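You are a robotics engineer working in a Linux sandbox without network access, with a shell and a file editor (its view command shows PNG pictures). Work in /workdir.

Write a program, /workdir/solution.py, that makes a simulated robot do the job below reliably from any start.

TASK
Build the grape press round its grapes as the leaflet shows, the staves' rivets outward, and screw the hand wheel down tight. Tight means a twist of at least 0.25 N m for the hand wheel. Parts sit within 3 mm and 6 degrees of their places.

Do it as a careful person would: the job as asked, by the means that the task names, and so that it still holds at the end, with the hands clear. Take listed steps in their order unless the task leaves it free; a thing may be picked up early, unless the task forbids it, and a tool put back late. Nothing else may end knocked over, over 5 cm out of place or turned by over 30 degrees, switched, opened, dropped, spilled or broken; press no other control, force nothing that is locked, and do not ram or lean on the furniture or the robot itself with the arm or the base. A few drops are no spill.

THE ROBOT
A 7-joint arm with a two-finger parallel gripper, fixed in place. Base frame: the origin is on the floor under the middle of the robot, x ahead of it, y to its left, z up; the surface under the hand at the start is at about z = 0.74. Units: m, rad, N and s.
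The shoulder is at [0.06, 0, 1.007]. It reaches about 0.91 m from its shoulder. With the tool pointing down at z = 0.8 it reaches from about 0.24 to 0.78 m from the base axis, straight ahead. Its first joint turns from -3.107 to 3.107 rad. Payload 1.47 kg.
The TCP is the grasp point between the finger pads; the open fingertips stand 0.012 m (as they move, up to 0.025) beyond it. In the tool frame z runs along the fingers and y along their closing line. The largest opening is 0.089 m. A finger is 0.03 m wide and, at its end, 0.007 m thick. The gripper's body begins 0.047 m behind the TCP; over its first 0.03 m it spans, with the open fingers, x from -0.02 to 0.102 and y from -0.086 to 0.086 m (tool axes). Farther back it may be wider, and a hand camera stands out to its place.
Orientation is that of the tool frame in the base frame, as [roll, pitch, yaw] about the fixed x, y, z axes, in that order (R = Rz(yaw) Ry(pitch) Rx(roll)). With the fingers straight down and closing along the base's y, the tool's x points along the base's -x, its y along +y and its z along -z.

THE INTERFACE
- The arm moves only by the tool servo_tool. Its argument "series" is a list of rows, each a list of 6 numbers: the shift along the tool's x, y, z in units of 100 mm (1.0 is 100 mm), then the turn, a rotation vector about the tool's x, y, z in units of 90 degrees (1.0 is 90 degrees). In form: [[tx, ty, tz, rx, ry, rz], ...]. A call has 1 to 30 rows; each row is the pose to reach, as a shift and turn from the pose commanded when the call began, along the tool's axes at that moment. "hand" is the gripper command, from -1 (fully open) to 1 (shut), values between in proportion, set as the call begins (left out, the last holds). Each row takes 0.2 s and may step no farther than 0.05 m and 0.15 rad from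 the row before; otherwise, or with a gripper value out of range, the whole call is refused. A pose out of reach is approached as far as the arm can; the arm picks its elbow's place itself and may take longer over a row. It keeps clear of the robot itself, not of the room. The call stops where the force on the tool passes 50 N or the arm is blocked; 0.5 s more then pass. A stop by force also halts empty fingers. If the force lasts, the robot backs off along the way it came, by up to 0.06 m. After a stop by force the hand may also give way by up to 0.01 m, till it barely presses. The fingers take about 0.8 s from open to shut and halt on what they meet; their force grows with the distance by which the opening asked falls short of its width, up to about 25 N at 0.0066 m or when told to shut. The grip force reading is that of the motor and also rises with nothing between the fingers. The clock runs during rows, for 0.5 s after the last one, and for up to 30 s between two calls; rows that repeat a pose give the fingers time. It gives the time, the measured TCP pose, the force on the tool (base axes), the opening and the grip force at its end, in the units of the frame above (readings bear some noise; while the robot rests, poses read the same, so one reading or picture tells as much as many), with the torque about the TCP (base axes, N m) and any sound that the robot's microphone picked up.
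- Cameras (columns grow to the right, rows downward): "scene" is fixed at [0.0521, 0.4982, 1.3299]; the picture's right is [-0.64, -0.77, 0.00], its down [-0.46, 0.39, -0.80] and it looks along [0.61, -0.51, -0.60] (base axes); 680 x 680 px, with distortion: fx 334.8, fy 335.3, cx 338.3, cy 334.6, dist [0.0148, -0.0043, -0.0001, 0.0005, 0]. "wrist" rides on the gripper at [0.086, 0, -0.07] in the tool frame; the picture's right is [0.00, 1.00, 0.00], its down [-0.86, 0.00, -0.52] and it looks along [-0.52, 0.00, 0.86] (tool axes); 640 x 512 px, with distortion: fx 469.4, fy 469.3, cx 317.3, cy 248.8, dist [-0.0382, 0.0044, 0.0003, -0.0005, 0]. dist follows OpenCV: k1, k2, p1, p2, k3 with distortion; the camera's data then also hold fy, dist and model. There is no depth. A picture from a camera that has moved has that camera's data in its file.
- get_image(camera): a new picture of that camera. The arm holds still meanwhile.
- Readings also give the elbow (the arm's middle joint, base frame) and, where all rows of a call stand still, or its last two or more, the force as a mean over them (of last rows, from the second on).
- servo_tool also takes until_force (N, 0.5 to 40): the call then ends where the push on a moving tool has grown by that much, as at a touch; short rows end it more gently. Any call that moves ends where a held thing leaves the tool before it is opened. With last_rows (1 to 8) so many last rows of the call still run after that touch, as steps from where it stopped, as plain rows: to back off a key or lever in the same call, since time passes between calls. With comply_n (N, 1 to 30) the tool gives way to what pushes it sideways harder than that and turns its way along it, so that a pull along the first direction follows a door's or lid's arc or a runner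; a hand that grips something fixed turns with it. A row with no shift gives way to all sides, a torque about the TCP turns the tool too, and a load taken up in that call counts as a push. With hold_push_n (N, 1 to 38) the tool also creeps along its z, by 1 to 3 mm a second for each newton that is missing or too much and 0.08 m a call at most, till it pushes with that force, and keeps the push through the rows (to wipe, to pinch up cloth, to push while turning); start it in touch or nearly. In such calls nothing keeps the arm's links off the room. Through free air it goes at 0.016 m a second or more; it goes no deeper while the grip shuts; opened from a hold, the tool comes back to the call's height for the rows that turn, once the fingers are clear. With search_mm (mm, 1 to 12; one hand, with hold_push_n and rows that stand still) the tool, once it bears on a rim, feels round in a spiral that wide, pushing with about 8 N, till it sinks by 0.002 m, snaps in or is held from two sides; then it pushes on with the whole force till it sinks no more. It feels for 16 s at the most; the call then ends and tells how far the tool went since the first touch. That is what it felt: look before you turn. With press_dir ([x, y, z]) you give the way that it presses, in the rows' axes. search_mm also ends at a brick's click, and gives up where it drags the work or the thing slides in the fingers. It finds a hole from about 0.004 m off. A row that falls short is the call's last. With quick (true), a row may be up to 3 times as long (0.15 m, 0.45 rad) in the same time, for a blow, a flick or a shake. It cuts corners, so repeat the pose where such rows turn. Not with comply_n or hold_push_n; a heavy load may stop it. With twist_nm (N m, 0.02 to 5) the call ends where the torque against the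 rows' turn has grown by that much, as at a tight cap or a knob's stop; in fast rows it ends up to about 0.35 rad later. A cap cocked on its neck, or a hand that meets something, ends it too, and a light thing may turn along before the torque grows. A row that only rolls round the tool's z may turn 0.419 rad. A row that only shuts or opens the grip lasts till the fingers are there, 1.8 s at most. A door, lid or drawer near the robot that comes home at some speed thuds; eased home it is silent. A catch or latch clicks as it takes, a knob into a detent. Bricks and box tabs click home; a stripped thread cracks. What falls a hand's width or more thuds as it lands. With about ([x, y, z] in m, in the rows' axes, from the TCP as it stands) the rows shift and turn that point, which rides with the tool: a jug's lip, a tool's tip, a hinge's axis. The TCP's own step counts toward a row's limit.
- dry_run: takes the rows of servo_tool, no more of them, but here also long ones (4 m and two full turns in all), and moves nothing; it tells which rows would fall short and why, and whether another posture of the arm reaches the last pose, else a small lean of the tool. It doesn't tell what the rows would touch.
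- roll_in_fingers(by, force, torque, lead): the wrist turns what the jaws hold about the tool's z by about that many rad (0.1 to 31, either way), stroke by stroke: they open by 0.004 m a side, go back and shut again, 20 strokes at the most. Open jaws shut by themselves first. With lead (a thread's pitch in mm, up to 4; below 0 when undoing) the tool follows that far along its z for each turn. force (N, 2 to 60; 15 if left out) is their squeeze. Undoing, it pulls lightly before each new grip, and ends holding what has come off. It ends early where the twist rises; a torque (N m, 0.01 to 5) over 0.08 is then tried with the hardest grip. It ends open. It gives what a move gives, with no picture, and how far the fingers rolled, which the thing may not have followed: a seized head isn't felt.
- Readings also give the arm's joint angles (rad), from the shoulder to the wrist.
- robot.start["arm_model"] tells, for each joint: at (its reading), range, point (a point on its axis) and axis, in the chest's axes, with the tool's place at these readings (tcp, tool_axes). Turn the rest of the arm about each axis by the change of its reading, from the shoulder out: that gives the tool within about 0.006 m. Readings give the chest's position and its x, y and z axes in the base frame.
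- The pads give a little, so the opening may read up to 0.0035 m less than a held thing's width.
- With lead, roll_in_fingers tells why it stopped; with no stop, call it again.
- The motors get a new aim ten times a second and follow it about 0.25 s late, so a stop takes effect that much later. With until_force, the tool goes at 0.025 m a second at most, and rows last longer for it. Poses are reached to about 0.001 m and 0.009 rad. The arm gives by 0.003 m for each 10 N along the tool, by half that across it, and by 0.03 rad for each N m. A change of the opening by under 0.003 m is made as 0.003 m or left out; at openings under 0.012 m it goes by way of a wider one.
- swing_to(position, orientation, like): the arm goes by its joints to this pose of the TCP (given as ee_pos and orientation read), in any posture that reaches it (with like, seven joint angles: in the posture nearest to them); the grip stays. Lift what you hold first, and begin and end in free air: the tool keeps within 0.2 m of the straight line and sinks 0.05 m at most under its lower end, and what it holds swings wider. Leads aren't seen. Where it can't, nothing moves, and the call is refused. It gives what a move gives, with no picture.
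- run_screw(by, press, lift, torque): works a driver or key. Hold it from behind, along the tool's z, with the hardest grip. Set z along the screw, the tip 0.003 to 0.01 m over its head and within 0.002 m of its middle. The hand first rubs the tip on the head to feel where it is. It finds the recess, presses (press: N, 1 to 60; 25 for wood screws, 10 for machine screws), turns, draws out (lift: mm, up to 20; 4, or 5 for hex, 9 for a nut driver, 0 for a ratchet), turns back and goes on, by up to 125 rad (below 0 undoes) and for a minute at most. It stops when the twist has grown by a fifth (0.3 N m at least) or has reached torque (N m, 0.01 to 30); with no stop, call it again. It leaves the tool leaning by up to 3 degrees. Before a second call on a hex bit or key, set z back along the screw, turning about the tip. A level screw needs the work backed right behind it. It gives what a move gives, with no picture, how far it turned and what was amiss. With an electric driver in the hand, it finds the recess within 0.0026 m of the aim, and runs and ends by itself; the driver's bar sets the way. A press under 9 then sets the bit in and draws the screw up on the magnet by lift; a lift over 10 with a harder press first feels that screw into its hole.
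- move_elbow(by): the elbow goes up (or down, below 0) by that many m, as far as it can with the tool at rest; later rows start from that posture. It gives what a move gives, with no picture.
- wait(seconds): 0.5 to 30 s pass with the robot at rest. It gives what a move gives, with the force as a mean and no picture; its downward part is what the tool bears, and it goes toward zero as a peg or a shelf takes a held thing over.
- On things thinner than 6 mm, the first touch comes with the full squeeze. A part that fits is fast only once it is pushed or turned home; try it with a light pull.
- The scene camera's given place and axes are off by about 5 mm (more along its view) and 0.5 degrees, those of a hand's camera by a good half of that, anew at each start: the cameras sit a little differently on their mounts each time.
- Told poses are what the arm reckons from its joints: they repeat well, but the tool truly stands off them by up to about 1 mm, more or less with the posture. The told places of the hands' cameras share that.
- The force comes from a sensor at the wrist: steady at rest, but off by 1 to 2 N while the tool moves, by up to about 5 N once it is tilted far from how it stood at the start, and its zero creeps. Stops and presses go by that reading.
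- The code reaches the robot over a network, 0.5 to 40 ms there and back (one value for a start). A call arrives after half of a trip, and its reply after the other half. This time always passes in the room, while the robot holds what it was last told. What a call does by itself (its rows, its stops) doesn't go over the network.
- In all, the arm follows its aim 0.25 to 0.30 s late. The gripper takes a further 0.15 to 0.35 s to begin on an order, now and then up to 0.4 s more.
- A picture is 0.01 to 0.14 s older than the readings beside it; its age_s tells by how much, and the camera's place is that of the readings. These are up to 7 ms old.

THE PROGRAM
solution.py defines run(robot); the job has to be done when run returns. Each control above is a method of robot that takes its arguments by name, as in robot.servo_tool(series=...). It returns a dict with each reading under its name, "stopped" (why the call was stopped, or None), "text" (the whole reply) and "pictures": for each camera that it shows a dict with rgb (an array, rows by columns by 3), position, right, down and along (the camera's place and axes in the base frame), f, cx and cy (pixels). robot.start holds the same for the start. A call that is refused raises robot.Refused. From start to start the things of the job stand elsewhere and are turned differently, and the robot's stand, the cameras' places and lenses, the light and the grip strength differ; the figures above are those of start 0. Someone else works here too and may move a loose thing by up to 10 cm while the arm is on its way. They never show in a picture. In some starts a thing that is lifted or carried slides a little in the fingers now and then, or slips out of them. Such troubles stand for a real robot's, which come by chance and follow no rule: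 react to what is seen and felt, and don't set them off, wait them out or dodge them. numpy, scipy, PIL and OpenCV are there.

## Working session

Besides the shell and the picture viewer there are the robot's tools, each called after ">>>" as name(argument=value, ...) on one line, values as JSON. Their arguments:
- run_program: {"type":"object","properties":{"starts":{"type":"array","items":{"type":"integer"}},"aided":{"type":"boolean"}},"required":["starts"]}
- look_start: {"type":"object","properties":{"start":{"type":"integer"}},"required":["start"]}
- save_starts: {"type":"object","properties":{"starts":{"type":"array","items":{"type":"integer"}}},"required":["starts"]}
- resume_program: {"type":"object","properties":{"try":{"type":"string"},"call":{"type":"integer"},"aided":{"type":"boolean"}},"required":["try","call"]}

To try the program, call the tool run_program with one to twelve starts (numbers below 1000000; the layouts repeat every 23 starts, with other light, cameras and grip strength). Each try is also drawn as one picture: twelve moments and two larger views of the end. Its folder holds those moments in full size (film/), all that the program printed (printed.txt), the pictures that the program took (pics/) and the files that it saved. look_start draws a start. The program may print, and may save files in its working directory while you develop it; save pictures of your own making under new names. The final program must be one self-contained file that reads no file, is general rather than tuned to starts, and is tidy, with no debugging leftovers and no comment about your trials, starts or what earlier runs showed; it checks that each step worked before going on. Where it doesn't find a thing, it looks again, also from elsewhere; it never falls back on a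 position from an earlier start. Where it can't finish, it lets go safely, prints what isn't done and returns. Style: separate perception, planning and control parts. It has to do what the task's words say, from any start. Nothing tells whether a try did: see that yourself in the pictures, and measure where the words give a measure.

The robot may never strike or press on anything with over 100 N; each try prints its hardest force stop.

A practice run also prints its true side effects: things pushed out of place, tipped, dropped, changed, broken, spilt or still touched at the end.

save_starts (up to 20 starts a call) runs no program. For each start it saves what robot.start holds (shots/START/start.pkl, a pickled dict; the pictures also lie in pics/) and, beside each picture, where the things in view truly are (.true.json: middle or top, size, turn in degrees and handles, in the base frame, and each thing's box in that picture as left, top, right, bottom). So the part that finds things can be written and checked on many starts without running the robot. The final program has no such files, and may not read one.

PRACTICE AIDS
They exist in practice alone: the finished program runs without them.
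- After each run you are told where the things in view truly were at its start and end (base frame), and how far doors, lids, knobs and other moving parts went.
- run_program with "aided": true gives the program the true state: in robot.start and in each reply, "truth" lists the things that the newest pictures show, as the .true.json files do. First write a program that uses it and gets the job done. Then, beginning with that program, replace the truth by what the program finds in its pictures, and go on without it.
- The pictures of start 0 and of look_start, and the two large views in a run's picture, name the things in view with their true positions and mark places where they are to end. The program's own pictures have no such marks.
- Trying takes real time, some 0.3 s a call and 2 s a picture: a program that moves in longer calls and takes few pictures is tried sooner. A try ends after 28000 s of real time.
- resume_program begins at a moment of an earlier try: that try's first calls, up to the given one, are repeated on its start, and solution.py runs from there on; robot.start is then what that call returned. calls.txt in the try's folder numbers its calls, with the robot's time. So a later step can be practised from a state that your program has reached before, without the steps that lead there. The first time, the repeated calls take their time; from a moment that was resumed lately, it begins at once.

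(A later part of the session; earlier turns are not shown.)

```bash
cd /workdir && cat src/c_*.py
```

```text
# ======================================================================================
# Perception: pictures
# ======================================================================================

# Each colour as ranges of hue (degrees), saturation and log brightness against the bare table.
COLOURS = {
    "purple": ((14, 60), (0.15, 9), (-9, 9)),
    "red": ((-18, 12), (0.25, 9), (-9, 9)),
    "dark wood": ((-45, -20), (0.13, 0.47), (-9, 0.1)),
    "oak": ((-62, -41), (0.22, 9), (-9, 9)),
    "pale wood": ((-66, -42), (0.18, 0.62), (-9, 9)),
    "brass": ((-100, -66), (0.2, 9), (-9, 9)),
    "ivory": ((-999, 999), (-1, 0.2), (-0.7, 9)),
    "print": ((-999, 999), (0.16, 9), (-9, 9)),
}
LOOKS_LIKE = {"oak": "pale wood", "pale wood": "oak"}


def within(values, limits, softness):
    """1 well inside the limits, 0 well outside, a ramp between."""
    return np.clip(np.minimum(values - limits[0], limits[1] - values) / softness + 0.5, 0, 1)


def table_colour(pictures):
    """The colour of the bare table, which fills most of the pictures."""
    pixels = np.vstack([cv2.resize(picture["rgb"], (80, 64), interpolation=cv2.INTER_AREA)[:38]
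                        for picture in pictures]).reshape(-1, 3).astype(float)
    return np.median(pixels[np.ptp(np.log(pixels + 5), axis=1) < 0.25], axis=0)


def fill_hull(image, pixels, value):
    hull = cv2.convexHull(np.round(np.clip(pixels, -2000, 2000) * 8).astype(np.int32))
    cv2.fillConvexPoly(image, hull, value, shift=3)


class View:
    """A picture of the wrist camera, free of distortion and colour cast."""

    def __init__(self, picture, white, mount, tool, opening):
        self.lens = np.array([[picture["f"], 0, picture["cx"]],
                              [0, picture["fy"], picture["cy"]], [0, 0, 1.0]])
        axes = np.column_stack([picture["right"], picture["down"], picture["along"]])
        self.told = Pose(picture["position"], turn(turn_vector(axes)))
        self.camera = self.told * mount
        self.tool = tool
        self.fingers = finger_shape(round(opening / MM))
        self.size = np.array(picture["rgb"].shape[1::-1])
        maps = cv2.initUndistortRectifyMap(self.lens, np.array(picture["dist"], float), None,
                                           self.lens, tuple(self.size.tolist()), cv2.CV_32FC1)
        rgb = (picture["rgb"] / white).astype(np.float32)
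        self.rgb = cv2.remap(rgb, *maps, cv2.INTER_CUBIC, borderMode=cv2.BORDER_REPLICATE)
        self.shares = {}

    @cached_property
    def tones(self):
        """Hue, saturation and log brightness of each pixel."""
        red, green, blue = cv2.split(np.log(cv2.GaussianBlur(self.rgb, (0, 0), 1).clip(0) + 0.03))
        return (np.degrees(np.arctan2(blue - green, red - green)),
                np.hypot(blue - green, red - green), green)

    @cached_property
    def contrast(self):
        """Brightness and two colour differences, for finding edges."""
        mixing = np.array([[0.3, 0.6, 0.1], [1.5, -1.5, 0], [0, -1.5, 1.5]], np.float32)
        return cv2.GaussianBlur(self.rgb @ mixing.T, (0, 0), 0.6)

    def share(self, colour):
        """How well each pixel matches the colour, from 0 to 1."""
        if colour not in self.shares:
            ramps = map(within, self.tones, COLOURS[colour], (8, 0.08, 0.3))
            self.shares[colour] = np.prod(list(ramps), axis=0).astype(np.float32)
        return self.shares[colour]

    def project(self, points, camera=None):
        seen = (camera or self.camera).inverse()(points) @ self.lens.T
        return seen[:, :2] / np.maximum(seen[:, 2:], 5 * MM)

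    def frames(self, points, border=4):
        pixels = self.project(points)
        return np.all((pixels > border) & (pixels < self.size - border), axis=1)

    def shows(self, points, things):
        """Which points lie in the picture, with neither a finger nor a thing before them."""
        shown = self.frames(points)
        for shape, pose, margin in [(self.fingers, self.tool, 0.3 * MM)] + [
                (thing.shape, thing.pose, -0.4 * MM) for thing in things]:
            local = pose.inverse()
            shown[shown] = ~shape.hides(local(points[shown]), local(self.camera.p), margin)
        return shown

    def sample(self, image, points):
        return cv2.remap(image, np.float32(self.project(points)[None]), None, cv2.INTER_LINEAR)[0]

    def uncovered(self, things, colours=None):
        """1 where the picture shows neither the fingers nor a part of the things in those colours."""
        mask = np.ones(self.size[::-1], np.uint8)
        for shape, pose in [(self.fingers, self.tool)] + [(t.shape, t.pose) for t in things]:
            for solid in shape.solids:
                if not (colours and solid.colour) or solid.colour in colours:
                    fill_hull(mask, self.project(pose(solid.corners)), 0)
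        return cv2.erode(mask, np.ones((5, 5), np.uint8)).astype(np.float32)

    def depths(self, things):
        """How far away the things are at each pixel."""
        depths = np.full(self.size[::-1] // 2, 9.0, np.float32)
        for thing in things:
            points = thing.pose(thing.shape.surface(3 * MM))
            points = points[self.frames(points, 0)]
            columns, rows = (self.project(points) / 2).astype(int).T
            np.minimum.at(depths, (rows, columns), np.linalg.norm(points - self.camera.p, axis=1))
        depths = cv2.morphologyEx(depths, cv2.MORPH_OPEN, np.ones((5, 5), np.uint8))
        return cv2.resize(depths, tuple(self.size.tolist()), interpolation=cv2.INTER_NEAREST)

    def unexplained(self, colour, things):
        """How well each pixel matches the colour, where none of the things has that colour."""
        return self.share(colour) * self.uncovered(things, [colour, LOOKS_LIKE.get(colour)])

    def from_above(self, image, corner, cell, size):
        """The image laid on the level plane through corner; columns run along x, rows along y."""
        plane = np.column_stack([(cell, 0, 0), (0, cell, 0), corner - self.camera.p])
        return cv2.warpPerspective(image, self.lens @ self.camera.R.T @ plane, tuple(size),
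                                   flags=cv2.INTER_LINEAR | cv2.WARP_INVERSE_MAP)


# ======================================================================================
# Perception: finding a thing by its coloured silhouette
# ======================================================================================

class Finder:
    """Looks for things in some views, leaving out what the known things cover."""

    def __init__(self, views, known):
        self.views = views
        self.masks = [view.uncovered(known) for view in views]

    def near(self, kind, guess, reach, swings):
        """The best score and pose within reach of a guess, turned by one of the swings."""
        shape, middle = kind.shape, guess(kind.shape.middle)
        cell = max(1.5 * MM, shape.radius / 45, reach / 25)
        steps = int(reach / cell)
        poses = [nudged(guess, middle, (0, 0, 0, 0, 0, swing)) for swing in swings]
        agreement, sight = np.stack([self.votes(view, mask, kind, poses, middle, cell, steps)
                                     for view, mask in zip(self.views, self.masks)], axis=1)
        scores = agreement.sum(axis=0) / (sight.sum(axis=0) + 0.05)
        scores *= np.clip(sight.max(axis=0) / 0.7, 0, 1)
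        best, row, column = np.unravel_index(scores.argmax(), scores.shape)
        shift = np.array([column - steps, row - steps, 0]) * cell
        return float(scores.max()), poses[best].shifted(shift)

    @staticmethod
    def votes(view, mask, kind, poses, middle, cell, steps):
        """For each pose and shift: the colours' agreement, and the share that is in sight."""
        eye, solids = view.camera.p, kind.shape.solids
        rays = np.array([pose(kind.shape.corners) for pose in poses]) - eye
        votes = np.zeros((2, len(poses), 2 * steps + 1, 2 * steps + 1), np.float32)
        if rays[..., 2].max() > -0.03 or not view.frames(middle[None], -60)[0]:
            return votes
        shadows = (eye + rays * ((middle[2] - eye[2]) / rays[..., 2:]))[..., :2]
        low = shadows.min(axis=(0, 1)) - 4 * cell
        size = ((shadows.max(axis=(0, 1)) - low) / cell).astype(int) + 5
        patch = (np.r_[low - steps * cell, middle[2]], cell, (size + 2 * steps).tolist())
        sight = view.from_above(mask, *patch)
        signs = {colour: view.from_above(view.share(colour), *patch) * 2 * sight - sight
                 for colour in kind.colours}
        cuts = np.cumsum([len(solid.corners) for solid in solids])
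        for k, shadow in enumerate((shadows - low) / cell):
            labels = np.zeros(size[::-1], np.uint8)
            for solid, corners in zip(solids, np.split(shadow, cuts)):
                fill_hull(labels, corners, (kind.colours + [solid.colour]).index(solid.colour) + 1)
            for label, colour in enumerate(kind.colours, 1):
                inside = (labels == label).astype(np.float32)
                around = cv2.dilate(inside, np.ones((7, 7), np.uint8)) - inside
                inside, around = inside / (inside.sum() + 1), around / (around.sum() + 1)
                votes[0, k] += cv2.matchTemplate(signs[colour], inside - around, cv2.TM_CCORR)
                votes[1, k] += cv2.matchTemplate(sight, inside + around, cv2.TM_CCORR)
        return votes / (2 * len(kind.colours))

    def coloured_spots(self, kind, tile):
        """The middles of those tiles of the table that show something of the kind's colour."""
        corner, cell = np.array([0.15, -0.85, TABLE + kind.shape.middle[2]]), 5 * MM
        patch = (corner, cell, (170, 340))
        colour, sight = np.sum([[view.from_above(view.share(kind.colours[-1]) * mask, *patch),
                                 view.from_above(mask, *patch)]
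                                for view, mask in zip(self.views, self.masks)], axis=0)
        stride = round(tile / cell)
        area = cv2.boxFilter(np.float32(colour > 0.6 * sight + 0.1), -1, (stride, stride),
                             normalize=False) * cell ** 2
        area = cv2.dilate(area, np.ones((round(kind.shape.radius / cell),) * 2, np.uint8))
        return [corner + np.array([column, row, 0]) * stride * cell
                for row, column in np.argwhere(area[::stride, ::stride] > (14 * MM) ** 2)]

    def anywhere(self, kind, yaws=None, tile=0.12):
        """Scores and poses, best first, of such things as stand somewhere on the table."""
        if yaws is None:
            yaws = np.arange(0, 2 * np.pi / kind.folds - 0.01, np.pi / 12)
        rough = [self.near(kind, Pose((*(spot - kind.shape.middle)[:2], TABLE)), tile * 0.6, yaws)
                 for spot in self.coloured_spots(kind, tile)]
        return distinct(kind, [self.near(kind, pose, 20 * MM, np.linspace(-0.2, 0.2, 9))
                               for _, pose in distinct(kind, rough)[:4]])


def distinct(kind, finds):
    """The finds, best first, without the poorer ones at the same place."""
    kept = []
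    for score, pose in sorted(finds, key=lambda find: -find[0]):
        if all(np.linalg.norm(pose(kind.shape.middle) - other(kind.shape.middle))
               > kind.shape.radius / 2 for _, other in kept):
            kept.append((score, pose))
    return kept


# ======================================================================================
# Perception: fitting a thing's edges
# ======================================================================================

@dataclass
class Matches:
    """Where a picture shows some of a shape's edge points."""
    pixels: np.ndarray
    normals: np.ndarray
    weights: np.ndarray
    due: np.ndarray           # which of the edges ought to show


def match_edges(view, camera, shape, pose, index, reach):
    """Looks across each edge, up to reach pixels either way, for a step that fits it."""
    points, along, face_a, face_b = (shape.edges[index] @ pose.R.T).transpose(1, 0, 2)
    points = points + pose.p
    sight = unit(camera.p - points)
    facing_a, facing_b = np.sum(face_a * sight, axis=1), np.sum(face_b * sight, axis=1)
    crease = np.minimum(facing_a, facing_b) > 0
    a_first = np.where(crease, face_a[:, 2] > face_b[:, 2], facing_a > facing_b)[:, None]
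    outward = np.where(a_first, 1, -1) * (face_b - face_a)
    pixels = view.project(points, camera)
    tangents = unit(view.project(points + along * 1e-4, camera) - pixels)
    normals = tangents[:, ::-1] * (1, -1)
    beyond = np.where(a_first, face_a, face_b)
    outward = outward - beyond * np.sum(outward * beyond, axis=1, keepdims=True)
    normals *= np.sign(np.sum(normals * (view.project(points + outward * 1e-4, camera) - pixels),
                              axis=1, keepdims=True))
    offsets = np.arange(-reach - 2.5, reach + 2.6, 0.5)
    lines = pixels[:, None] + offsets[:, None] * normals[:, None]

    def profile(image):
        return np.mean([cv2.remap(image, np.float32(lines + side * tangents[:, None]), None,
                                  cv2.INTER_LINEAR) for side in (-1.5, 0, 1.5)], axis=0)

    share = np.zeros(lines.shape[:2])
    for colour in set(shape.edge_colours[index]):
        chosen = shape.edge_colours[index] == colour
        share[chosen] = profile(view.share(colour))[chosen]
    contrast = profile(view.contrast)
    change = contrast[:, 5:-3] - contrast[:, 3:-5]
    strength = np.linalg.norm(change, axis=2)
    inner, outer = share[:, :-10], share[:, 10:]
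    sharp = (np.abs(face_a[:, 2] - face_b[:, 2]) > 0.5)[:, None]
    fitting = np.where(crease[:, None], sharp * (change[:, 1:-1, 0] < 0) * (0.5 + outer / 2),
                       1 - 0.85 * outer) * inner
    before, at, after = strength[:, :-2], strength[:, 1:-1], strength[:, 2:]
    offsets = offsets[5:-5]
    merit = fitting * np.sqrt(at) * (at >= after) * (at > before)
    best = np.arange(len(index)), np.argmax(merit * np.exp(-(offsets / reach) ** 2 / 2), axis=1)
    bend = np.minimum(before[best] - 2 * at[best] + after[best], -1e-6)
    found = offsets[best[1]] + np.clip((before[best] - after[best]) / bend / 4, -0.5, 0.5)
    seen = np.maximum(facing_a, facing_b) > 0.05
    weights = np.clip(merit[best] / 0.3 - 0.15, 0, 1) * seen
    return Matches(pixels + normals * found[:, None], normals, weights, seen & (~crease | sharp[:, 0]))


def fit_edges(views, kind, others, model, spreads, reaches):
    """Fits the parameters of model(x) -> (thing's pose, correction of the camera).

    They start at 0 with the given spreads. Returns them and the share of edges that fit."""
    shape, x = kind.shape, np.zeros(len(spreads))
    first = Thing(kind, model(x)[0])
    indices = [np.flatnonzero(view.shows(first.pose(shape.edges[:, 0]), others + [first]))
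               for view in views]
    shown = [(view, index) for view, index in zip(views, indices) if len(index)]
    if not shown:
        return x, 0.0

    def misses(x):
        pose, correction = model(x)
        return np.concatenate([
            np.sum((view.project(pose(shape.edges[index, 0]), view.camera * correction)
                    - match.pixels) * match.normals, axis=1)
            for (view, index), match in zip(shown, matches)])

    for reach in reaches:
        pose, correction = model(x)
        matches = [match_edges(view, view.camera * correction, shape, pose, index, reach)
                   for view, index in shown]
        weights = np.concatenate([match.weights for match in matches])
        miss = misses(x)
        slopes = np.column_stack([(misses(x + step) - miss) / 0.01
                                  for step in np.diag(spreads) * 0.01])
        start, scaled = x / spreads, x / spreads
        for _ in range(6):
            rest = miss + slopes @ (scaled - start)
            trust = 0.25 * weights / (1 + (rest / max(0.7, reach / 4)) ** 2)
            scaled = scaled - np.linalg.solve(slopes.T * trust @ slopes + np.eye(len(x)),
                                              slopes.T @ (trust * rest) + scaled)
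        x = scaled * spreads
    right = (weights > 0) & (np.abs(misses(x)) < 1.2)
    return x, float(right.sum() / (sum(match.due.sum() for match in matches) + 5))


def refine(views, thing, others, spread=(5 * MM, 5 * MM, 0, 0, 0, 0.1), reaches=(8, 5, 3, 2)):
    """The thing's pose by its edges, and how well they fit."""
    def model(x):
        return nudged(thing.pose, thing.middle, x), Pose()

    x, fit = fit_edges(views, thing.kind, others, model, np.array(spread) + 1e-9, reaches)
    return model(x)[0], fit


def seat_pose(views, thing, others):
    """The pose of a part that lies flat, at or a little beside where it ought to, and the fit."""
    def fitted(x, y, yaw):
        start = Thing(thing.kind, nudged(thing.pose, thing.middle, (x, y, 0, 0, 0, yaw)))
        return refine(views, start, others, (3 * MM, 3 * MM, 0, 0, 0, 0.05), (14, 10, 6, 4, 2, 2))

    pose, fit = fitted(0, 0, 0)
    if fit > 0.65:
        return pose, fit
    shifts = (0, -8 * MM, 8 * MM)
    rival = max((fitted(*start) for start in product(shifts, shifts, (0, -0.3, 0.3))),
                key=lambda find: find[1])
    return rival if rival[1] > fit + 0.12 else (pose, fit)


class Silhouette:
    """Weighs poses of a thing near a spot: by the area (m2) of its outline that shows a colour
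    which no known thing explains, less the area that shows another colour."""

    def __init__(self, views, known, kind, spot):
        self.views, self.shape, self.votes = views, kind.shape, []
        for view in views:
            colour, distance = kind.colours[0], np.linalg.norm(spot - view.camera.p)
            lit = within(view.tones[2], (-1.15, 9), 0.4)
            votes = view.unexplained(colour, known) - (1 - view.share(colour)) * lit
            votes *= view.uncovered([]) * (view.depths(known) > distance)
            self.votes.append(votes * (distance / view.lens[0, 0]) ** 2 / len(views))

    def score(self, pose):
        total = 0.0
        for view, votes in zip(self.views, self.votes):
            mask = np.zeros(votes.shape, np.uint8)
            for solid in self.shape.solids:
                fill_hull(mask, view.project(pose(solid.corners)), 1)
            total += cv2.mean(votes, mask)[0] * cv2.countNonZero(mask)
        return total

    def best(self, finds, favour=0.0):
        """Of some poses and their edges' fits, the best by both measures; the first is favoured."""
        scores = np.array([self.score(pose) for pose, _ in finds])
        area, ample = max(scores.max(), (10 * MM) ** 2), (22 * MM) ** 2
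        merits = (np.array([fit for _, fit in finds]) + 2 * scores / area) * min(area / ample, 1)
        merits[0] += favour
        return finds[merits.argmax()]


def hold_seen(view, grip, others):
    """The tool in the frame of the thing that it holds.

    The thing may have slid down between the pads or swung about their closing line, and a
    stave may face the other way."""
    kind, expected = grip.thing.kind, grip.hold.inverse()
    pads, down = UP * (fingertip(grip.width) - 10 * MM), -UP @ view.tool.R
    outline = Silhouette([view], others, kind, view.tool(pads))

    def slid(slide, swing):
        return nudged(expected, pads, np.r_[down * slide, 0, swing, 0])

    def best_swing(slide):
        return max(np.arange(-grip.play, grip.play, 0.025), key=lambda swing: outline.score(
            view.tool * slid(slide, swing)) - abs(swing) * (5 * MM) ** 2)

    def fitted(start, slack=1):
        spreads = np.array([0.6 * MM, 0.4 * MM, 0.5 * MM * slack, 0.01, 0.012 * slack, 0.012])
        x, fit = fit_edges([view], kind, [], lambda x: (view.tool * nudged(start, pads, x), Pose()),
                           spreads, (10, 6, 4, 3, 2))
        return view.tool * nudged(start, pads, x), fit

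    finds = [fitted(expected)] + [fitted(slid(slide, swing), 3) for slide in np.arange(-6, 20, 2) * MM
                                  for swing in (0, best_swing(slide))]
    if kind is STAVE:
        finds.append(fitted(nudged(expected, pads, np.r_[0, 0, 0, expected.R[:, 2] * np.pi])))
    return outline.best(finds, favour=0.15)[0].inverse() * view.tool


def colour_seen(views, thing, others):
    """How much of the thing shows its colour, in the view that shows least of it."""
    points, shares = thing.pose(thing.shape.core), [1.0]
    for view in views:
        shown = points[view.shows(points, others)]
        if len(shown) > len(points) / 10:
            shares.append(view.sample(view.share(thing.kind.colours[0]), shown).mean())
    return float(min(shares))


def calibrate(views, press, others):
    """The press's pose and the camera's true seat, from views all round the press."""
    def model(x):
        return press.pose * Pose.flat(x[0], x[1], 0, x[2]), Pose.twist(x[3:])

    spreads = np.array([10 * MM, 10 * MM, 0.1] + [3 * MM] * 3 + [0.01] * 3)
    x, fit = fit_edges(views, press.kind, others, model, spreads, (14, 10, 7, 5, 3, 2, 2))
    return *model(x), fit


# ======================================================================================
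# Perception: small marks that tell which way round a thing stands
# ======================================================================================

def spout_and_feet_seen(views, pose):
    """How red it is where a press at this pose has its spout and its feet."""
    foot = level(rectangle(104, 114, -8, 8), 5)
    marks = [foot @ turn(UP * k * 2 * np.pi / 3) for k in range(3)]
    marks.append(np.array([(-120, 0, 30), (-124, 0, 30), (-128, 0, 30)]))
    cover, total = [Thing(PRESS, pose.raised(-6 * MM))], 0.0
    for mark in marks:
        points = pose(mark * MM)
        reds = np.concatenate([view.sample(view.share("red"), points)[view.shows(points, cover)]
                               for view in views])
        total += reds.sum() / (len(reds) + 1)
    return total


def rivets_seen(views, staves, others):
    """Over 0 where the staves' rivets show as grey spots, under 0 where they ought to but don't."""
    total = weight = 0.0
    for view in views:
        for stave in staves:
            points = stave.pose(np.array([(7, 0, 69), (7, -8, 69), (7, 8, 69)]) * MM)
            facing = unit(view.camera.p - points[0]) @ stave.pose.R[:, 0]
            if facing > 0.2 and view.shows(points, others + staves).all():
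                rivet, *wood = view.sample(view.tones[1], points)
                total += facing * (min(wood) - rivet - 0.04)
                weight += facing
    return total / (weight + 0.2)


# ======================================================================================
# Perception: finding a thing that lies anyhow
# ======================================================================================

class Carving:
    """A box of cells over the table; a cell counts where all views show a colour that no known
    thing explains, and counts against where a view sees through it."""

    HEIGHT = 0.21

    def __init__(self, views, known, kind, centre, reach, cell):
        self.views, self.known, self.kind, self.cell = views, known, kind, cell
        self.low = np.array([centre[0] - reach, centre[1] - reach, TABLE - cell / 2])
        size = (np.array([2 * reach, 2 * reach, self.HEIGHT]) / cell).astype(int)
        self.points = self.low + np.indices(size).reshape(3, -1).T * cell
        votes, sight = np.sum([self.votes(view, kind.colours[0]) for view in views], axis=0)
        self.field = np.where(sight > 0, votes / (sight + 1.5), -0.3).reshape(size)
        self.field[:, :, 0] = -2

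    def votes(self, view, colour):
        votes = view.unexplained(colour, self.known) - 2 * (1 - view.share(colour))
        depths = view.depths(self.known) * view.uncovered([])
        pixels = view.project(self.points).round().astype(int).clip(0, view.size - 1).T[::-1]
        shown = view.frames(self.points) & (np.linalg.norm(self.points - view.camera.p, axis=1)
                                            < depths[tuple(pixels)] + 2 * MM)
        return np.array([votes[tuple(pixels)] * shown, shown])

    def bright_spots(self):
        """The spots with most of the colour, the brightest first."""
        blurred = ndimage.gaussian_filter(self.field.clip(0), 10 * MM / self.cell).ravel()
        for _ in range(3):
            spot = self.points[blurred.argmax()]
            if blurred.max() > 0.01:
                yield spot
            blurred[np.linalg.norm(self.points - spot, axis=1) < 90 * MM] = 0

    def scores(self, middles, axes):
        core = self.kind.shape.core[:120] - self.kind.shape.middle
        cells = (middles[:, None] + core @ axes.transpose(0, 2, 1) - self.low) / self.cell
        values = ndimage.map_coordinates(self.field, cells.reshape(-1, 3).T, order=1, cval=-2)
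        return values.reshape(len(middles), -1).mean(axis=1) - (middles[:, 2] - TABLE) / 2

    def rough_poses(self, count=4000, kept=40, trials=30):
        """Poses that fill the counting cells, best first, by random search."""
        shape, random = self.kind.shape, np.random.default_rng(0)
        chances = self.field.clip(0).ravel() ** 2 + 1e-12
        seeds = random.choice(self.points, count, p=chances / chances.sum())
        faces = Rotation.create_group("O")[random.integers(24, size=count)]
        axes = (turn(random.normal(size=(count, 3)) * random.choice([0.05, 0.5], (count, 1)))
                @ turn(np.outer(random.uniform(0, 2 * np.pi, count), UP)) @ faces.as_matrix())
        middles = seeds - np.einsum("nij,nj->ni", axes, random.choice(shape.core - shape.middle, count))
        best = np.argsort(-self.scores(middles, axes))[:kept]
        middles, axes = middles[best], axes[best]
        for stride in np.geomspace(12 * MM, 1 * MM, 30):
            steps = random.normal(size=(kept, trials, 6)) * stride * (random.random((kept, trials, 6)) < 0.5)
            steps[:, 0] = 0
            middles = (middles[:, None] + steps[..., :3]).reshape(-1, 3)
            axes = turn(steps[..., 3:].reshape(-1, 3) * 1.5 / shape.radius) @ axes.repeat(trials, axis=0)
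            scores = self.scores(middles, axes).reshape(kept, trials)
            best = np.arange(kept) * trials + scores.argmax(axis=1)
            middles, axes = middles[best], axes[best]
        return [Pose(middles[k] - axes[k] @ shape.middle, axes[k])
                for k in np.argsort(-scores.max(axis=1))]

    def starting_poses(self):
        """The rough poses every way round; the best of them also as they would lie flat."""
        kind, starts = self.kind, []
        poses = self.rough_poses()
        quarter = np.eye(3)[kind.shape.half_size.argmax()] * np.pi / 2
        flat = [kind.settled(kind.rolled(poses[0], quarter * k)) for k in (0, 1)]
        for pose, turning in product(flat + poses, (0 * X, np.pi * X, np.pi * Y, np.pi * UP)):
            start = kind.right_side_up(kind.rolled(pose, turning))
            if not any(near(start, other, 6 * MM, 0.25) for other in starts):
                starts.append(start)
        return starts[:36]

    def could_rest(self, pose):
        """Whether a thing at that pose is over the table, and touches it or a known thing."""
        points = pose(self.kind.shape.surface(4 * MM))
        gaps = [thing.shape.distance(thing.pose.inverse()(points)).min() for thing in self.known
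                if np.linalg.norm(thing.middle - points[0]) < thing.shape.radius + 0.2]
        height = points[:, 2].min() - TABLE
        return height > -5 * MM and min(height, *gaps, 1) < 6 * MM

    def best_pose(self):
        """The pose that fits the pictures best, or None if even that fits poorly."""
        kind, views, known = self.kind, self.views, self.known

        def fitted(start):
            spread = (4 * MM, 4 * MM, 4 * MM, 0.15, 0.15, 0.15)
            return refine(views, Thing(kind, start), known, spread, (12, 8, 5, 3, 2, 2))

        finds = [find for find in map(fitted, self.starting_poses()) if self.could_rest(find[0])]
        if not finds:
            return None
        spot = max(finds, key=lambda find: find[1])[0](kind.shape.middle)
        outline = Silhouette(views, known, kind, spot)
        pose, fit = outline.best(finds)
        if fit < 0.25 or outline.score(pose) < (10 * MM) ** 2:
            return None
        if kind is STAVE:
            other, _ = fitted(kind.rolled(pose, np.pi * UP))
            rivets = [rivets_seen(views, [Thing(kind, way)], known) for way in (pose, other)]
            pose = other if rivets[1] > rivets[0] + 0.02 else pose
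        if near(kind.settled(pose), pose, 4 * MM, 0.06):
            pose, _ = refine(views, Thing(kind, kind.settled(pose)), known, reaches=(3, 2, 2))
        return pose
```

```bash
cd /workdir && cat src/d_*.py src/f_*.py
```

```text
# ======================================================================================
# Planning: the arm's reach
# ======================================================================================

SHOULDER = np.array([0.06, 0.0, 0.0])
CAMERA_MOUNT = Pose((0.0863, 0.0, -0.0706),
                    np.column_stack([(0, 1, 0), (-0.856, 0, -0.517), (-0.517, 0, 0.856)]))


def tool_axes(bearing, pitch=0.0):
    """Fingers down, the camera on the side of bearing; pitch swings the fingers that way."""
    down = np.column_stack([heading(bearing), heading(bearing - np.pi / 2), -UP])
    return down @ turn((0, pitch, 0))


def azimuth(point):
    return float(np.arctan2(point[1] - SHOULDER[1], point[0] - SHOULDER[0]))


def to_polar(pose):
    """A tool pose as azimuth, radius, height, two leans and the wrist's roll."""
    angle = azimuth(pose.p)
    axes = turn(-UP * angle) @ pose.R
    lean = unit(np.cross(-UP, axes[:, 2])) * np.arccos(np.clip(-axes[2, 2], -1, 1))
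    roll = Pose(R=turn(-lean) @ axes).yaw
    return np.array([angle, np.hypot(*(pose.p - SHOULDER)[:2]), pose.p[2], *lean[:2], roll])


def from_polar(polar):
    angle, radius, height, lean_x, lean_y, roll = polar
    return Pose(SHOULDER + heading(angle) * radius + UP * height,
                turn(UP * angle) @ turn((lean_x, lean_y, 0)) @ tool_axes(roll))


def shares(rows, eased):
    """How much of a way is done after each row; eased, it starts and ends gently."""
    count = int(np.ceil(max(rows * (1.5 if eased else 1), 1)))
    done = np.arange(1, count + 1) / count
    return done * done * (3 - 2 * done) if eased else done


def straight(start, goal, step, eased=False):
    """Poses along a straight line, without the first."""
    rows = max(np.linalg.norm(goal.p - start.p) / step,
               np.linalg.norm(turn_vector(goal.R @ start.R.T)) / 0.13)
    return [between(start, goal, share) for share in shares(rows, eased)]


def arc(start, goal, step, eased=False):
    """Poses round the robot's axis, so that the wrist never rolls through its stop."""
    first, last = to_polar(start), to_polar(goal)
    change = last - first
    length = np.linalg.norm(change[:3] * (max(first[1], last[1]), 1, 1))
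    swing = abs(change[0] + change[5]) + np.linalg.norm(change[3:5]) * (1 + abs(change[0]))
    return [from_polar(first + change * s)
            for s in shares(max(length / step, swing / 0.135), eased)]


def lean_of(tool):
    return float(np.arccos(np.clip(-tool.R[2, 2], -1, 1)))


def roll_of(tool):
    return abs(to_polar(tool)[5])


class Kinematics:
    """The arm's joints, with the elbow kept up."""

    MOVING = [0, 1, 3, 4, 5, 6]
    SPARE_REACH = 4 * MM
    LARGEST_ROLL = 2.65
    LINK_RADIUS = 65 * MM

    def __init__(self, start):
        model = start["arm_model"]
        chest = Pose(start["chest position"], np.array(start["chest axes"]).T)
        self.zero = np.array(model["at"])
        self.points = chest(model["point"])
        self.axes = unit(np.array(model["axis"]) @ chest.R.T)
        self.tool = chest * Pose(model["tcp"], np.array(model["tool_axes"]).T)
        self.low, self.high = (np.array(model["range"]) + (0.1, -0.1)).T

    def forward(self, joints):
        """The tool's pose, and a point on each joint's axis with that axis."""
        link, points, axes = Pose(), [], []
        turns = turn(self.axes * (joints - self.zero)[:, None])
        for point, axis, rotation in zip(self.points, self.axes, turns):
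            points.append(link(point))
            axes.append(link.R @ axis)
            link = link * Pose(point - rotation @ point, rotation)
        return link * self.tool, np.array(points), np.array(axes)

    def links(self, joints):
        """Middles of balls that fill the wrist and the forearm."""
        tool, points, axes = self.forward(joints)
        wrist = tool([(0, 0, -0.17), (0, 0, -0.21), (0, 0, -0.25)])
        return np.vstack([wrist, points[5] - np.outer(np.arange(0, 0.3, 0.04), axes[4])])

    def solve(self, pose):
        """Joint angles that reach the pose with a little to spare, or None."""
        polar = to_polar(pose)
        if abs(polar[5]) > self.LARGEST_ROLL:
            return None
        goal = pose.shifted(heading(polar[0]) * self.SPARE_REACH)
        joints = np.array([polar[0], 0.3, 0.0, 1.5, 0.0, 1.0, -polar[5]])
        weights = np.array([1, 1, 1, 0.3, 0.3, 0.3])
        for _ in range(25):
            tool, points, axes = self.forward(joints)
            error = np.r_[goal.p - tool.p, turn_vector(goal.R @ tool.R.T)] * weights
            if np.linalg.norm(error) < 0.5 * MM:
                return joints
            jacobian = (np.hstack([np.cross(axes, tool.p - points), axes])[self.MOVING] * weights).T
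            change = jacobian.T @ np.linalg.solve(jacobian @ jacobian.T + 1e-4 * np.eye(6), error)
            joints[self.MOVING] += change * min(1.0, 0.4 / np.abs(change).max())
            joints = np.clip(joints, self.low, self.high)
        return None


# ======================================================================================
# Control: the arm
# ======================================================================================

class Setback(Exception):
    """A step didn't work; it may be tried again."""


class Impasse(Exception):
    """The job can't go on."""


@contextmanager
def noting_setbacks(subject):
    try:
        yield
    except Setback as setback:
        print(f"{subject}: {setback}")


class Arm:
    """Motions of the tool. `aim` is the commanded pose, kept in step with the readings."""

    def __init__(self, robot):
        self.robot = robot
        self.reading = robot.start
        self.aim = self.pose
        self.holding = False

    @property
    def pose(self):
        axes = Rotation.from_euler("xyz", self.reading["orientation"]).as_matrix()
        return Pose(self.reading["ee_pos"], axes)

    @property
    def opening(self):
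        return self.reading["grip_width"]

    @property
    def twist(self):
        """The torque on the tool about the upright."""
        return self.reading["ft_torque"][2]

    @property
    def elbow_astray(self):
        """Whether the elbow has drifted far to the side."""
        return abs(self.reading["joint angles"][2]) > 1.1

    def call(self, control, **arguments):
        """Runs one control and returns why it stopped, or None."""
        try:
            self.reading = getattr(self.robot, control)(**arguments)
        except self.robot.Refused as refusal:
            raise Setback(f"{control} was refused: {refusal}") from None
        stop, self.aim = self.reading["stopped"], self.pose
        if self.holding and ("left the tool" in (stop or "") or self.opening < 2 * MM):
            self.holding = False
            raise Setback("the part left the fingers")
        return stop

    def follow(self, poses, opening=None, **options):
        """Runs through the poses and returns why it stopped early, or None."""
        if opening is not None:
            options["hand"] = float(np.clip(1 - 2 * opening / FULL_OPENING, -1, 1))
        poses = list(poses)
        while poses:
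            origin, rows = self.aim.inverse(), []
            while poses and len(rows) < 30:
                step = origin * poses[0]
                swing = turn_vector(step.R)
                if rows and np.linalg.norm(swing) > 2.8:
                    break
                rows.append(np.r_[step.p * 10, swing / (np.pi / 2)].tolist())
                target = poses.pop(0)
            stop = self.call("servo_tool", series=rows, **options)
            if not stop and np.linalg.norm(self.pose.p - target.p) > 8 * MM:
                stop = "the pose wasn't reached"
            if stop:
                return stop
            self.aim = between(target, self.pose, min(1.0, 0.25 + np.linalg.norm(rows[-1]) / 1.5))
        return None

    def travel(self, poses, opening=None):
        """Runs through free air and comes to rest."""
        stop = self.follow(poses + poses[-1:], opening)
        if stop:
            raise Setback(stop)

    @property
    def stride(self):
        return (28 if self.holding else 46) * MM

    def move(self, goal, opening=None):
        self.travel(straight(self.aim, goal, self.stride, self.holding), opening)

    def sweep(self, goal, opening=None):
        self.travel(arc(self.aim, goal, self.stride, self.holding), opening)

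    def touch(self, goal, force, detour=lambda pose: pose):
        """Moves until the force has grown that much; tells whether it did."""
        way = [detour(pose) for pose in straight(self.aim, goal, 4.5 * MM)]
        return self.follow(way, until_force=force) is not None

    def settle(self, goal):
        """Takes out what is left of a small level error."""
        for _ in range(3):
            error = (goal.p - self.pose.p) * (1, 1, 0)
            if 0.5 * MM < np.linalg.norm(error) < 3 * MM:
                self.follow([self.aim.shifted(error)] * 2)

    def set_fingers(self, opening):
        self.holding = False
        self.follow([self.aim] * 3, opening)

    def swing(self, goal, joints):
        self.call("swing_to", position=goal.p.tolist(), like=joints.tolist(),
                  orientation=Rotation.from_matrix(goal.R).as_euler("xyz").tolist())

    def picture(self):
        return self.robot.get_image(camera="wrist")["pictures"]["wrist"]
```

```bash
cd /workdir && cat src/e_*.py
```

```text
# ======================================================================================
# Planning: grips, places and paths
# ======================================================================================

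class Room:
    """What is known to stand on the table."""

    def __init__(self):
        self.things = []
        self.press = None
        self.held = None              # the thing in the fingers, which is in nobody's way
        self.table = None             # a patch of the table on which things were seen to stand

    def add(self, kind, pose, **details):
        self.things.append(Thing(kind, pose, **details))
        return self.things[-1]

    def without(self, *left_out):
        return [thing for thing in self.things if thing not in (self.held, *left_out)]

    def of_kind(self, *kinds):
        return [thing for thing in self.things if thing.kind in kinds]

    def loose(self, kind):
        return [thing for thing in self.of_kind(kind) if not thing.place]

    def open_places(self, step):
        return [place for place in step.places if all(t.place is not place for t in self.things)]

    def open_steps(self):
        return [step for step in STEPS if self.open_places(step)]

    def goals(self, step):
        """The open places of a step, each with every pose in which a part fills it."""
        return [(place, self.press.pose * place * Pose.flat(0, 0, 0, fold * 2 * np.pi / step.kind.folds))
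                for place in self.open_places(step) for fold in range(step.kind.folds)]

    def note_place(self, thing):
        """Notes the place that the thing fills, if any, and tells whether there is one."""
        step, thing.place = next(step for step in STEPS if step.kind is thing.kind), None
        for place, goal in self.goals(step):
            turning = turn_vector(thing.pose.R @ goal.R.T) * (1, 1, not step.spins)
            if (np.linalg.norm(thing.middle - goal(thing.shape.middle)) < step.slack
                    and np.linalg.norm(turning) < 0.075):
                thing.place = place
        return thing.place is not None

    def loosen_above(self, thing):
        """What was built in after the thing has to be seen to again."""
        kinds = [step.kind for step in STEPS]
        for other in self.of_kind(*kinds[kinds.index(thing.kind) + 1:]):
            other.place = None

    def staves_in(self, rack):
        return [thing for thing in self.things if thing.rack is rack]

    @staticmethod
    def on_table(thing):
        return bounds(thing.shape, thing.pose)[0][2] < TABLE + 3 * MM

    def mark_table(self):
        corners = np.vstack([thing.pose(thing.shape.corners)[:, :2] for thing in self.things])
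        self.table = Solid(np.vstack([level(corners, 0), level(corners, 2)]))

    def clearance(self, points, limit, ignored=()):
        """How far the points are from the nearest thing, up to limit."""
        things = self.without(*ignored)
        if not things:
            return limit
        boxes = np.array([bounds(thing.shape, thing.pose) for thing in things]) + [[-limit], [limit]]
        rows = np.ascontiguousarray(points.T)
        met = np.all((boxes[:, 0] < rows.max(axis=1)) & (boxes[:, 1] > rows.min(axis=1)), axis=1)
        for k in np.flatnonzero(met):
            near = points[np.all((rows > boxes[k, 0, :, None]) & (rows < boxes[k, 1, :, None]), axis=0)]
            if len(near):
                limit = min(limit, things[k].shape.distance(things[k].pose.inverse()(near)).min())
        return limit


@dataclass(eq=False)
class Grip:
    """A way to take a thing."""
    thing: Thing
    width: float
    hold: Pose                # the tool in the thing's frame
    tool: Pose = None         # the tool as it takes the thing
    opening: float = 0.0      # of the fingers as they come down
    margin: float = 0.0       # room that they keep from other things
    cost: float = 0.0
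    escape: tuple = (0, 0, 0)     # sideways shift that frees the thing before it is lifted

    @property
    def release(self):
        return max(self.width + 4.5 * MM, 15 * MM)

    @property
    def play(self):
        """How far the thing may swing between the pads: widely, if it is taken off its middle."""
        lever = self.tool.R @ (self.hold.inverse()(self.thing.shape.middle) - UP * 14 * MM)
        return 0.9 if abs(np.cross(lever, UP) @ self.tool.R[:, 1]) > 15 * MM else 0.15

    def load(self):
        """Points on the thing, in the tool frame."""
        return self.hold.inverse()(self.thing.shape.surface(4 * MM))

    def bulk(self):
        """Points on the thing and on the gripper that holds it, in the tool frame."""
        return np.vstack([self.load(), gripper_points(round(self.width / MM))])


@dataclass(eq=False)
class Move:
    """A grip and where it takes the thing: to a place in the press, or aside onto the table."""
    grip: Grip
    goal: Pose
    place: Pose = None
    tipped: bool = False
    drop: float = 0.0
    slides: bool = False      # whether the thing slides there instead of being lifted

    def followed(self):
        """The same move if its thing is seen only a little off from where it was planned, or None."""
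        tool = self.grip.thing.pose * self.grip.hold
        if self.slides or not near(tool, self.grip.tool, 4 * MM, 0.05):
            return None
        return replace(self, grip=replace(self.grip, tool=tool))

    @property
    def tool(self):
        """The tool as it lets go: the thing is then `drop` too high where it is held.

        A tipped thing's far foot is set a little short, since it slides on as the thing drops."""
        if not self.tipped:
            return (self.goal * self.grip.hold).raised(self.drop)
        held_at, half_size = self.grip.hold.p[0], self.grip.thing.shape.half_size
        far_end = np.array([-np.copysign(half_size[0], held_at), 0, 1.5 * half_size[2]])
        tip = (0, 0, 0, 0, self.drop / (far_end[0] - held_at), 0)
        return self.goal * nudged(self.grip.hold, far_end, tip)


def leaning_hold(pitch, width):
    """The tool in a pinch's frame, leaning about the closing line, its lowest part at the origin."""
    axes = tool_axes(0, pitch)
    tip = np.array([np.clip(14 * pitch, -8, 8), 0, 15 * abs(np.sin(pitch))]) * MM
    return Pose(tip - axes[:, 2] * fingertip(width), axes)


class Planner:
    PITCHES = (0, 0.12, -0.12, 0.24, -0.24, 0.38, -0.38, 0.52, 0.66, 0.8, 0.92, 1.04, 1.14)
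    STEEPEST = 1.2            # lean of the tool
    AMPLE = 4 * MM            # room round the gripper
    LIFT = 40 * MM
    PATH_MARGIN = 10 * MM
    CARRY_MARGIN = 26 * MM    # a thing that is carried may slide in the fingers

    def __init__(self, kinematics, room):
        self.kinematics, self.room = kinematics, room

    def reaches(self, tool):
        """Whether the arm gets there with its wrist and forearm clear."""
        joints, radius = self.kinematics.solve(tool), self.kinematics.LINK_RADIUS
        if joints is None:
            return False
        balls = self.kinematics.links(joints)
        return balls[:, 2].min() > TABLE + radius and self.room.clearance(balls, radius) >= radius

    def clear(self, points, tools, margin, ignored=()):
        """Whether points that ride with the tool keep off the things at all these poses."""
        return all(self.room.clearance(tool(points), margin, ignored) >= margin for tool in tools)

    def gripper_fits(self, tool, grip, opening, margin):
        """Whether the gripper can come straight down to the pose and work its fingers there."""
        shut, wide = (gripper_points(round(width / MM)) for width in (grip.width, opening))
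        column = [tool.raised(height * MM) for height in (0, 10, 25, 45, 70, 100)]
        return (tool(shut)[:, 2].min() > TABLE + 0.5 * MM
                and self.clear(shut, column[:1], margin, [grip.thing])
                and self.clear(wide, column, margin, [grip.thing]))

    # ---- taking a thing

    def grips(self, thing, use, margin):
        """All ways to take the thing as it lies, whether they can be done or not."""
        found = []
        for pinch in thing.kind.pinches:
            frame = thing.pose * pinch.pose
            if frame.R[2, 2] < 0.6 or use not in pinch.uses:
                continue
            for side, pitch, skew in product((0, np.pi), self.PITCHES, pinch.skews):
                hold = pinch.pose * Pose.flat(0, 0, 0, side) * leaning_hold(pitch, pinch.width)
                tool = nudged(thing.pose, frame.p, (0, 0, 0, 0, 0, skew)) * hold
                opening = (pinch.width + 30 * MM * abs(np.sin(skew))) / np.cos(skew) + 4.5 * margin
                cost = pinch.cost + 2 * lean_of(tool) - 2 * min(pitch, 0) + 3 * abs(skew)
                cost += roll_of(tool) ** 2 / 8
                cost += 2 * sum(near(hold, failed, 15 * MM, 0.6) for failed in thing.failed_holds)
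                if opening < FULL_OPENING and lean_of(tool) < self.STEEPEST:
                    found.append(Grip(thing, pinch.width, hold, tool, max(opening, 16 * MM), margin, cost))
        return sorted(found, key=lambda grip: grip.cost)

    @lru_cache(maxsize=3000)
    def can_take(self, grip):
        """Whether the grip can be done; finds the shift that frees a thing under an overhang."""
        thing, fingers = grip.thing, gripper_points(round(grip.width / MM))
        if not (thing.shape.distance(grip.hold(fingers)).min() > -2.2 * MM
                and self.gripper_fits(grip.tool, grip, grip.opening, grip.margin)
                and self.reaches(grip.tool) and self.reaches(grip.tool.raised(self.LIFT))):
            return False
        if thing.rack:
            return True
        low, carried = grip.tool.raised(2 * MM), grip.bulk()
        leeway = self.room.clearance(low(carried), 3.5 * MM, [thing]) - 0.5 * MM
        shifts = [np.zeros(3)] + [heading(k * np.pi / 6) * length * MM
                                  for length in (12, 24, 40, 60) for k in range(12)]
        for shift in shifts:
            slide = [low.shifted(shift * s) for s in (0.25, 0.5, 0.75)]
            rise = [low.shifted(shift).raised(height * MM) for height in range(0, 60, 8)]
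            if (self.clear(carried, rise, leeway, [thing])
                    and self.clear(carried, slide, min(leeway, 0.0), [thing]) and self.reaches(rise[3])):
                grip.escape = shift
                return True
        return False

    # ---- setting it down

    def can_set(self, move, largest_drop=0.0, margin=2 * MM):
        """Whether the move can end as planned; finds the least drop that lets the fingers open."""
        for move.drop in np.arange(0, largest_drop + 0.5 * MM, MM):
            if self.gripper_fits(move.tool, move.grip, move.grip.release, margin):
                return self.reaches(move.tool) and self.reaches(move.tool.raised(2 * self.LIFT))
        return False

    def moves_into(self, grips, step):
        """All moves of these grips to the places in the press that no stray part blocks."""
        strays = [thing for thing in self.room.without(*{grip.thing for grip in grips})
                  if not (thing.place or thing is self.room.press)]
        found = []
        for place, goal in self.room.goals(step):
            column = np.vstack([goal.raised(height * MM)(step.kind.shape.core) for height in (0, 30)])
            if self.room.clearance(column, 0.0, self.room.without(*strays)) >= 0:
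                found += [Move(grip, goal, place, step.tipped) for grip in grips
                          if lean_of(goal * grip.hold) <= step.lean]
        return sorted(found, key=lambda move: move.grip.cost + 2 * lean_of(move.tool)
                      + roll_of(move.tool) ** 2 / 8)

    def direct_move(self, thing, step, margin):
        for move in self.moves_into(self.grips(thing, "build", margin), step):
            if self.can_take(move.grip) and self.can_set(move, step.drop):
                return move
        return None

    def free_spots(self, thing, up):
        """Free places on the table; the roomy ones, far from its edges and near by come first."""
        corners, found = thing.kind.resting(up)(thing.shape.corners), []
        size = np.linalg.norm(corners[:, :2], axis=1).max()
        for angle, radius in product(np.arange(-1.1, 1.1, 0.05), np.arange(0.36, 0.66, 0.03)):
            spot = SHOULDER + heading(angle) * radius + UP * TABLE
            column = spot + np.outer([4, 14, 30, 45, 100], UP) * MM
            room = self.room.clearance(column, size + 60 * MM, [thing]) - size
            inland = min(-self.room.table.distance(spot)[0] - size / 2, 0.13)
            if room > 5 * MM and inland > 10 * MM:
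                found.append((np.linalg.norm(spot - thing.middle) / 8 - room - inland / 2, spot))
        spots = []
        for _, spot in sorted(found, key=lambda pair: pair[0]):
            if all(np.linalg.norm(spot - other) > 45 * MM for other in spots):
                spots.append(spot)
        return spots[:12]

    def moves_aside(self, grip, up, spots):
        """Moves that set the gripped thing down on the table with that axis upward."""
        rest = grip.thing.kind.resting(up)
        if lean_of(rest * grip.hold) > self.STEEPEST:
            return
        for spot in spots:
            moves = [Move(grip, Pose.flat(*spot, yaw) * rest) for yaw in np.arange(12) * np.pi / 6]
            yield from islice((move for move in sorted(moves, key=lambda move: roll_of(move.tool))
                               if self.clear(grip.load(), [move.tool], 5 * MM, [grip.thing])
                               and self.can_set(move, margin=5 * MM)), 4)

    def staging_move(self, thing, up, margin, onward):
        """A move to a spot on the table from where onward() finds a further move."""
        spots, rest, was = self.free_spots(thing, up), thing.kind.resting(up), (thing.pose, thing.rack)
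        grips = sorted((grip for grip in self.grips(thing, "aside", margin)
                        if lean_of(rest * grip.hold) <= self.STEEPEST),
                       key=lambda grip: grip.cost + 3 * lean_of(rest * grip.hold) ** 2)
        for grip in islice(filter(self.can_take, grips), 4):
            for move in islice(self.moves_aside(grip, up, spots), 12):
                thing.pose, thing.rack = move.goal, None
                further = onward()
                thing.pose, thing.rack = was
                if further:
                    return move
        return None

    def righting_move(self, thing, step, margin):
        """A move that stands the thing where it can be taken from straight above and built in."""
        upright = replace(step, lean=min(step.lean, 0.25))
        return self.staging_move(thing, UP, margin, lambda: self.direct_move(thing, upright, self.AMPLE))

    def laying_move(self, thing, step, margin):
        """A move that lays the thing where it can be righted."""
        for up in sorted(thing.kind.ups, key=lambda up: -thing.pose.R[2] @ up)[:2]:
            move = self.staging_move(thing, up, margin, lambda: self.righting_move(thing, step, self.AMPLE))
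            if move:
                return move
        return None

    def shoving_move(self, thing, step):
        """A move that slides the thing home from a little beside its place."""
        goals = [(place, goal) for place, goal in self.room.goals(step)
                 if near(goal, thing.pose, 20 * MM, 0.3) and abs(goal.p[2] - thing.pose.p[2]) < 2.5 * MM]
        if not goals:
            return None
        for grip, (place, goal) in product(self.grips(thing, "shove", MM), goals):
            move = Move(grip, goal, place, slides=True)
            if (self.gripper_fits(grip.tool, grip, grip.opening, 0.3 * MM)
                    and self.can_set(move, margin=0.3 * MM)):
                return move
        place, goal = goals[0]
        ends = [thing.shape.middle + X * thing.shape.half_size[0] * share for share in (0.7, -0.7)]
        pushes = [(thing.pose(end), way * (way @ (goal(end) - thing.pose(end))))
                  for end in ends for way in thing.pose.R.T[:2]]
        point, shift = max(pushes, key=lambda push: np.linalg.norm(push[1]))
        return self.raking_move(thing, point, shift, 1.0 * MM, place)

    def rakes(self, thing, point, way):
        """Poses in which the shut fingers lean over the thing's rear edge, to push that point on."""
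        skin = thing.pose(thing.shape.surface(3 * MM))
        behind = Pose.flat(*point[:2], skin[:, 2].max(), np.arctan2(-way[1], -way[0]))
        styles = product((8, 2.2), (0, 8, -8), np.arange(-5, 7) * np.pi / 6, (0.38, -0.38, 0.52, -0.52, 0.8, 1.04))
        for depth, aside, skew, pitch in sorted(styles, key=lambda style: (
                abs(style[2]) + abs(style[3] - 0.1) + abs(style[1]) / 20 - style[0] / 6)):
            if depth < 4 and abs(skew) > 0.1:
                continue
            tool = (behind * Pose.flat(thing.shape.radius + 40 * MM, aside * MM, -depth * MM,
                                       skew + np.pi * (pitch < 0)) * leaning_hold(pitch, 0.0))
            for _ in range(8):
                gap = finger_shape(0).distance(tool.inverse()(skin)).min()
                tool = tool.shifted(way * gap)
            if gap < 0.2 * MM:
                yield tool

    def raking_move(self, thing, point, shift, margin, place=None):
        """A move in which the shut fingers push the thing by that shift, or None."""
        for contact in self.rakes(thing, point, unit(shift)):
            start = contact.shifted(-unit(shift) * (margin + 1.5 * MM))
            grip = Grip(thing, 0.0, thing.pose.inverse() * contact, start)
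            move = Move(grip, thing.pose.shifted(shift), place, slides=True)
            way = straight(start, move.tool, 10 * MM)
            if (self.gripper_fits(start, grip, 0.0, margin) and self.reaches(start.raised(self.LIFT))
                    and self.clear(gripper_points(0), way, margin, [thing])
                    and all(map(self.reaches, [start] + way))):
                return move
        return None

    def freeing_move(self, thing):
        """A move that pushes a low thing over the table to a freer spot."""
        def worth(shift):
            spot = thing.middle + shift
            return (self.room.clearance(spot + np.outer([0, 0.05, 0.1], UP), 0.12, [thing])
                    - abs(np.linalg.norm((spot - SHOULDER)[:2]) - 0.5))

        def stays_clear(shift):
            way = [thing.pose.shifted(shift * share) for share in (0.3, 0.65, 1)]
            return (self.room.table.distance(thing.middle + shift)[0] < -40 * MM
                    and self.clear(thing.shape.core, way, -2 * MM, [thing]))

        if bounds(thing.shape, thing.pose)[1][2] > TABLE + 40 * MM or not self.room.on_table(thing):
            return None
        square = thing.pose.R[:, np.argmin(np.abs(thing.pose.R[2]))]
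        slants = (0,) if thing.kind.folds <= 2 else (0, np.pi / 6, -np.pi / 6)
        shifts = [turn(UP * (k * np.pi / 2 + slant)) @ square * length * MM
                  for k, slant, length in product(range(4), slants, (70, 35))]
        better = sorted((shift for shift in shifts if worth(shift) > worth(0) + 5 * MM), key=worth)
        moves = (self.raking_move(thing, thing.middle, shift, 4 * MM)
                 for shift in filter(stays_clear, reversed(better)))
        return next(filter(None, moves), None)

    def next_move(self, thing, step):
        """The move that brings the thing most nearly to its place, or None."""
        plans = product((self.AMPLE, 1.5 * MM), (self.direct_move, self.righting_move, self.laying_move))
        return (self.shoving_move(thing, step)
                or next(filter(None, (plan(thing, step, margin) for margin, plan in plans)), None)
                or self.freeing_move(thing))

    def parking_move(self, grip):
        """A move that sets the gripped thing down anywhere, turning it as little as can be."""
        kind = grip.thing.kind
        up = min((UP, *kind.ups), key=lambda up: lean_of(kind.resting(up) * grip.hold))
        return next(self.moves_aside(grip, up, self.free_spots(grip.thing, up)), None)

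    def clearing_move(self, thing):
        """A move that takes the thing out of the way."""
        grips = islice(filter(self.can_take, self.grips(thing, "aside", 1.5 * MM)), 4)
        return next(filter(None, map(self.parking_move, grips)), None)

    def plan(self, step, preferred=None):
        """A move for a part of the step (strays and near ones first), or for what is in its way."""
        parts = sorted(self.room.loose(step.kind), key=lambda part: (
            part is not preferred, part.rack is not None, np.linalg.norm((part.middle - SHOULDER)[:2])))
        spots = np.array([thing.middle for thing in parts + [self.room.press]])
        in_the_way = sorted((thing for thing in self.room.things
                             if thing.kind.pinches and not (thing.place or thing.rack)
                             and np.linalg.norm(spots - thing.middle, axis=1).min() < 0.13),
                            key=lambda thing: (thing is not preferred, -thing.middle[2]))
        moves = chain((self.next_move(part, step) for part in parts), map(self.clearing_move, in_the_way))
        return next(filter(None, moves), None)

    # ---- getting there

    def lifted(self, tool, height):
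        """The pose at that height, drawn in toward the robot as far as its reach needs."""
        for inward in np.arange(0, 0.13, 0.015):
            pose = Pose((*tool.p[:2], height), tool.R).shifted(-heading(azimuth(tool.p)) * inward)
            if self.kinematics.solve(pose) is not None:
                return pose
        return None

    def route(self, start, goal, points, margin):
        """The two corners of the lowest clear path up, over and down, or None."""
        ends = [self.room.clearance(end(points), 2 * MM) for end in (start, goal)]
        for height in np.arange(max(start.p[2], goal.p[2]), 1.25, 0.015):
            first = start if height - start.p[2] < MM else self.lifted(start, height)
            last = goal if height - goal.p[2] < MM else self.lifted(goal, height)
            if first is None or last is None:
                return None
            over = arc(first, last, 12 * MM)
            if (self.clear(points, over, margin)
                    and all(pose(points)[:, 2].min() > TABLE + 0.75 * margin for pose in over)
                    and self.clear(points, straight(start, first, 12 * MM), ends[0] - MM)
                    and self.clear(points, straight(last, goal, 12 * MM), ends[1] - MM)
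                    and all(self.reaches(pose) for pose in over[2:-1:4])):
                return first, last
        return None

    def hover(self, tool, points, least, margin=PATH_MARGIN):
        """The lowest pose, at least so far over this one, that is free all round and above."""
        for height in np.arange(least, 0.2, 5 * MM):
            column = [tool.raised(height + extra * MM) for extra in (0, 20, 40, 60)]
            if self.clear(points, column, margin):
                return self.lifted(tool, tool.p[2] + height)
        return None

    def viewpoint(self, target, distance, roll=0.0, pitch=0.5):
        """A pose that aims the camera at the target, as near to that roll and pitch as can be."""
        for share, extra in product((1, 0.6, 0.3, 0), (0, 0.2, -0.2, 0.4, -0.4)):
            tool = Pose(R=tool_axes(azimuth(target) + roll * share, pitch + extra))
            camera = tool * CAMERA_MOUNT
            tool = tool.shifted(target - camera((0, 0, distance)))
            if self.reaches(tool) and self.clear(gripper_points(89), [tool], 15 * MM):
                return tool
        return None
```

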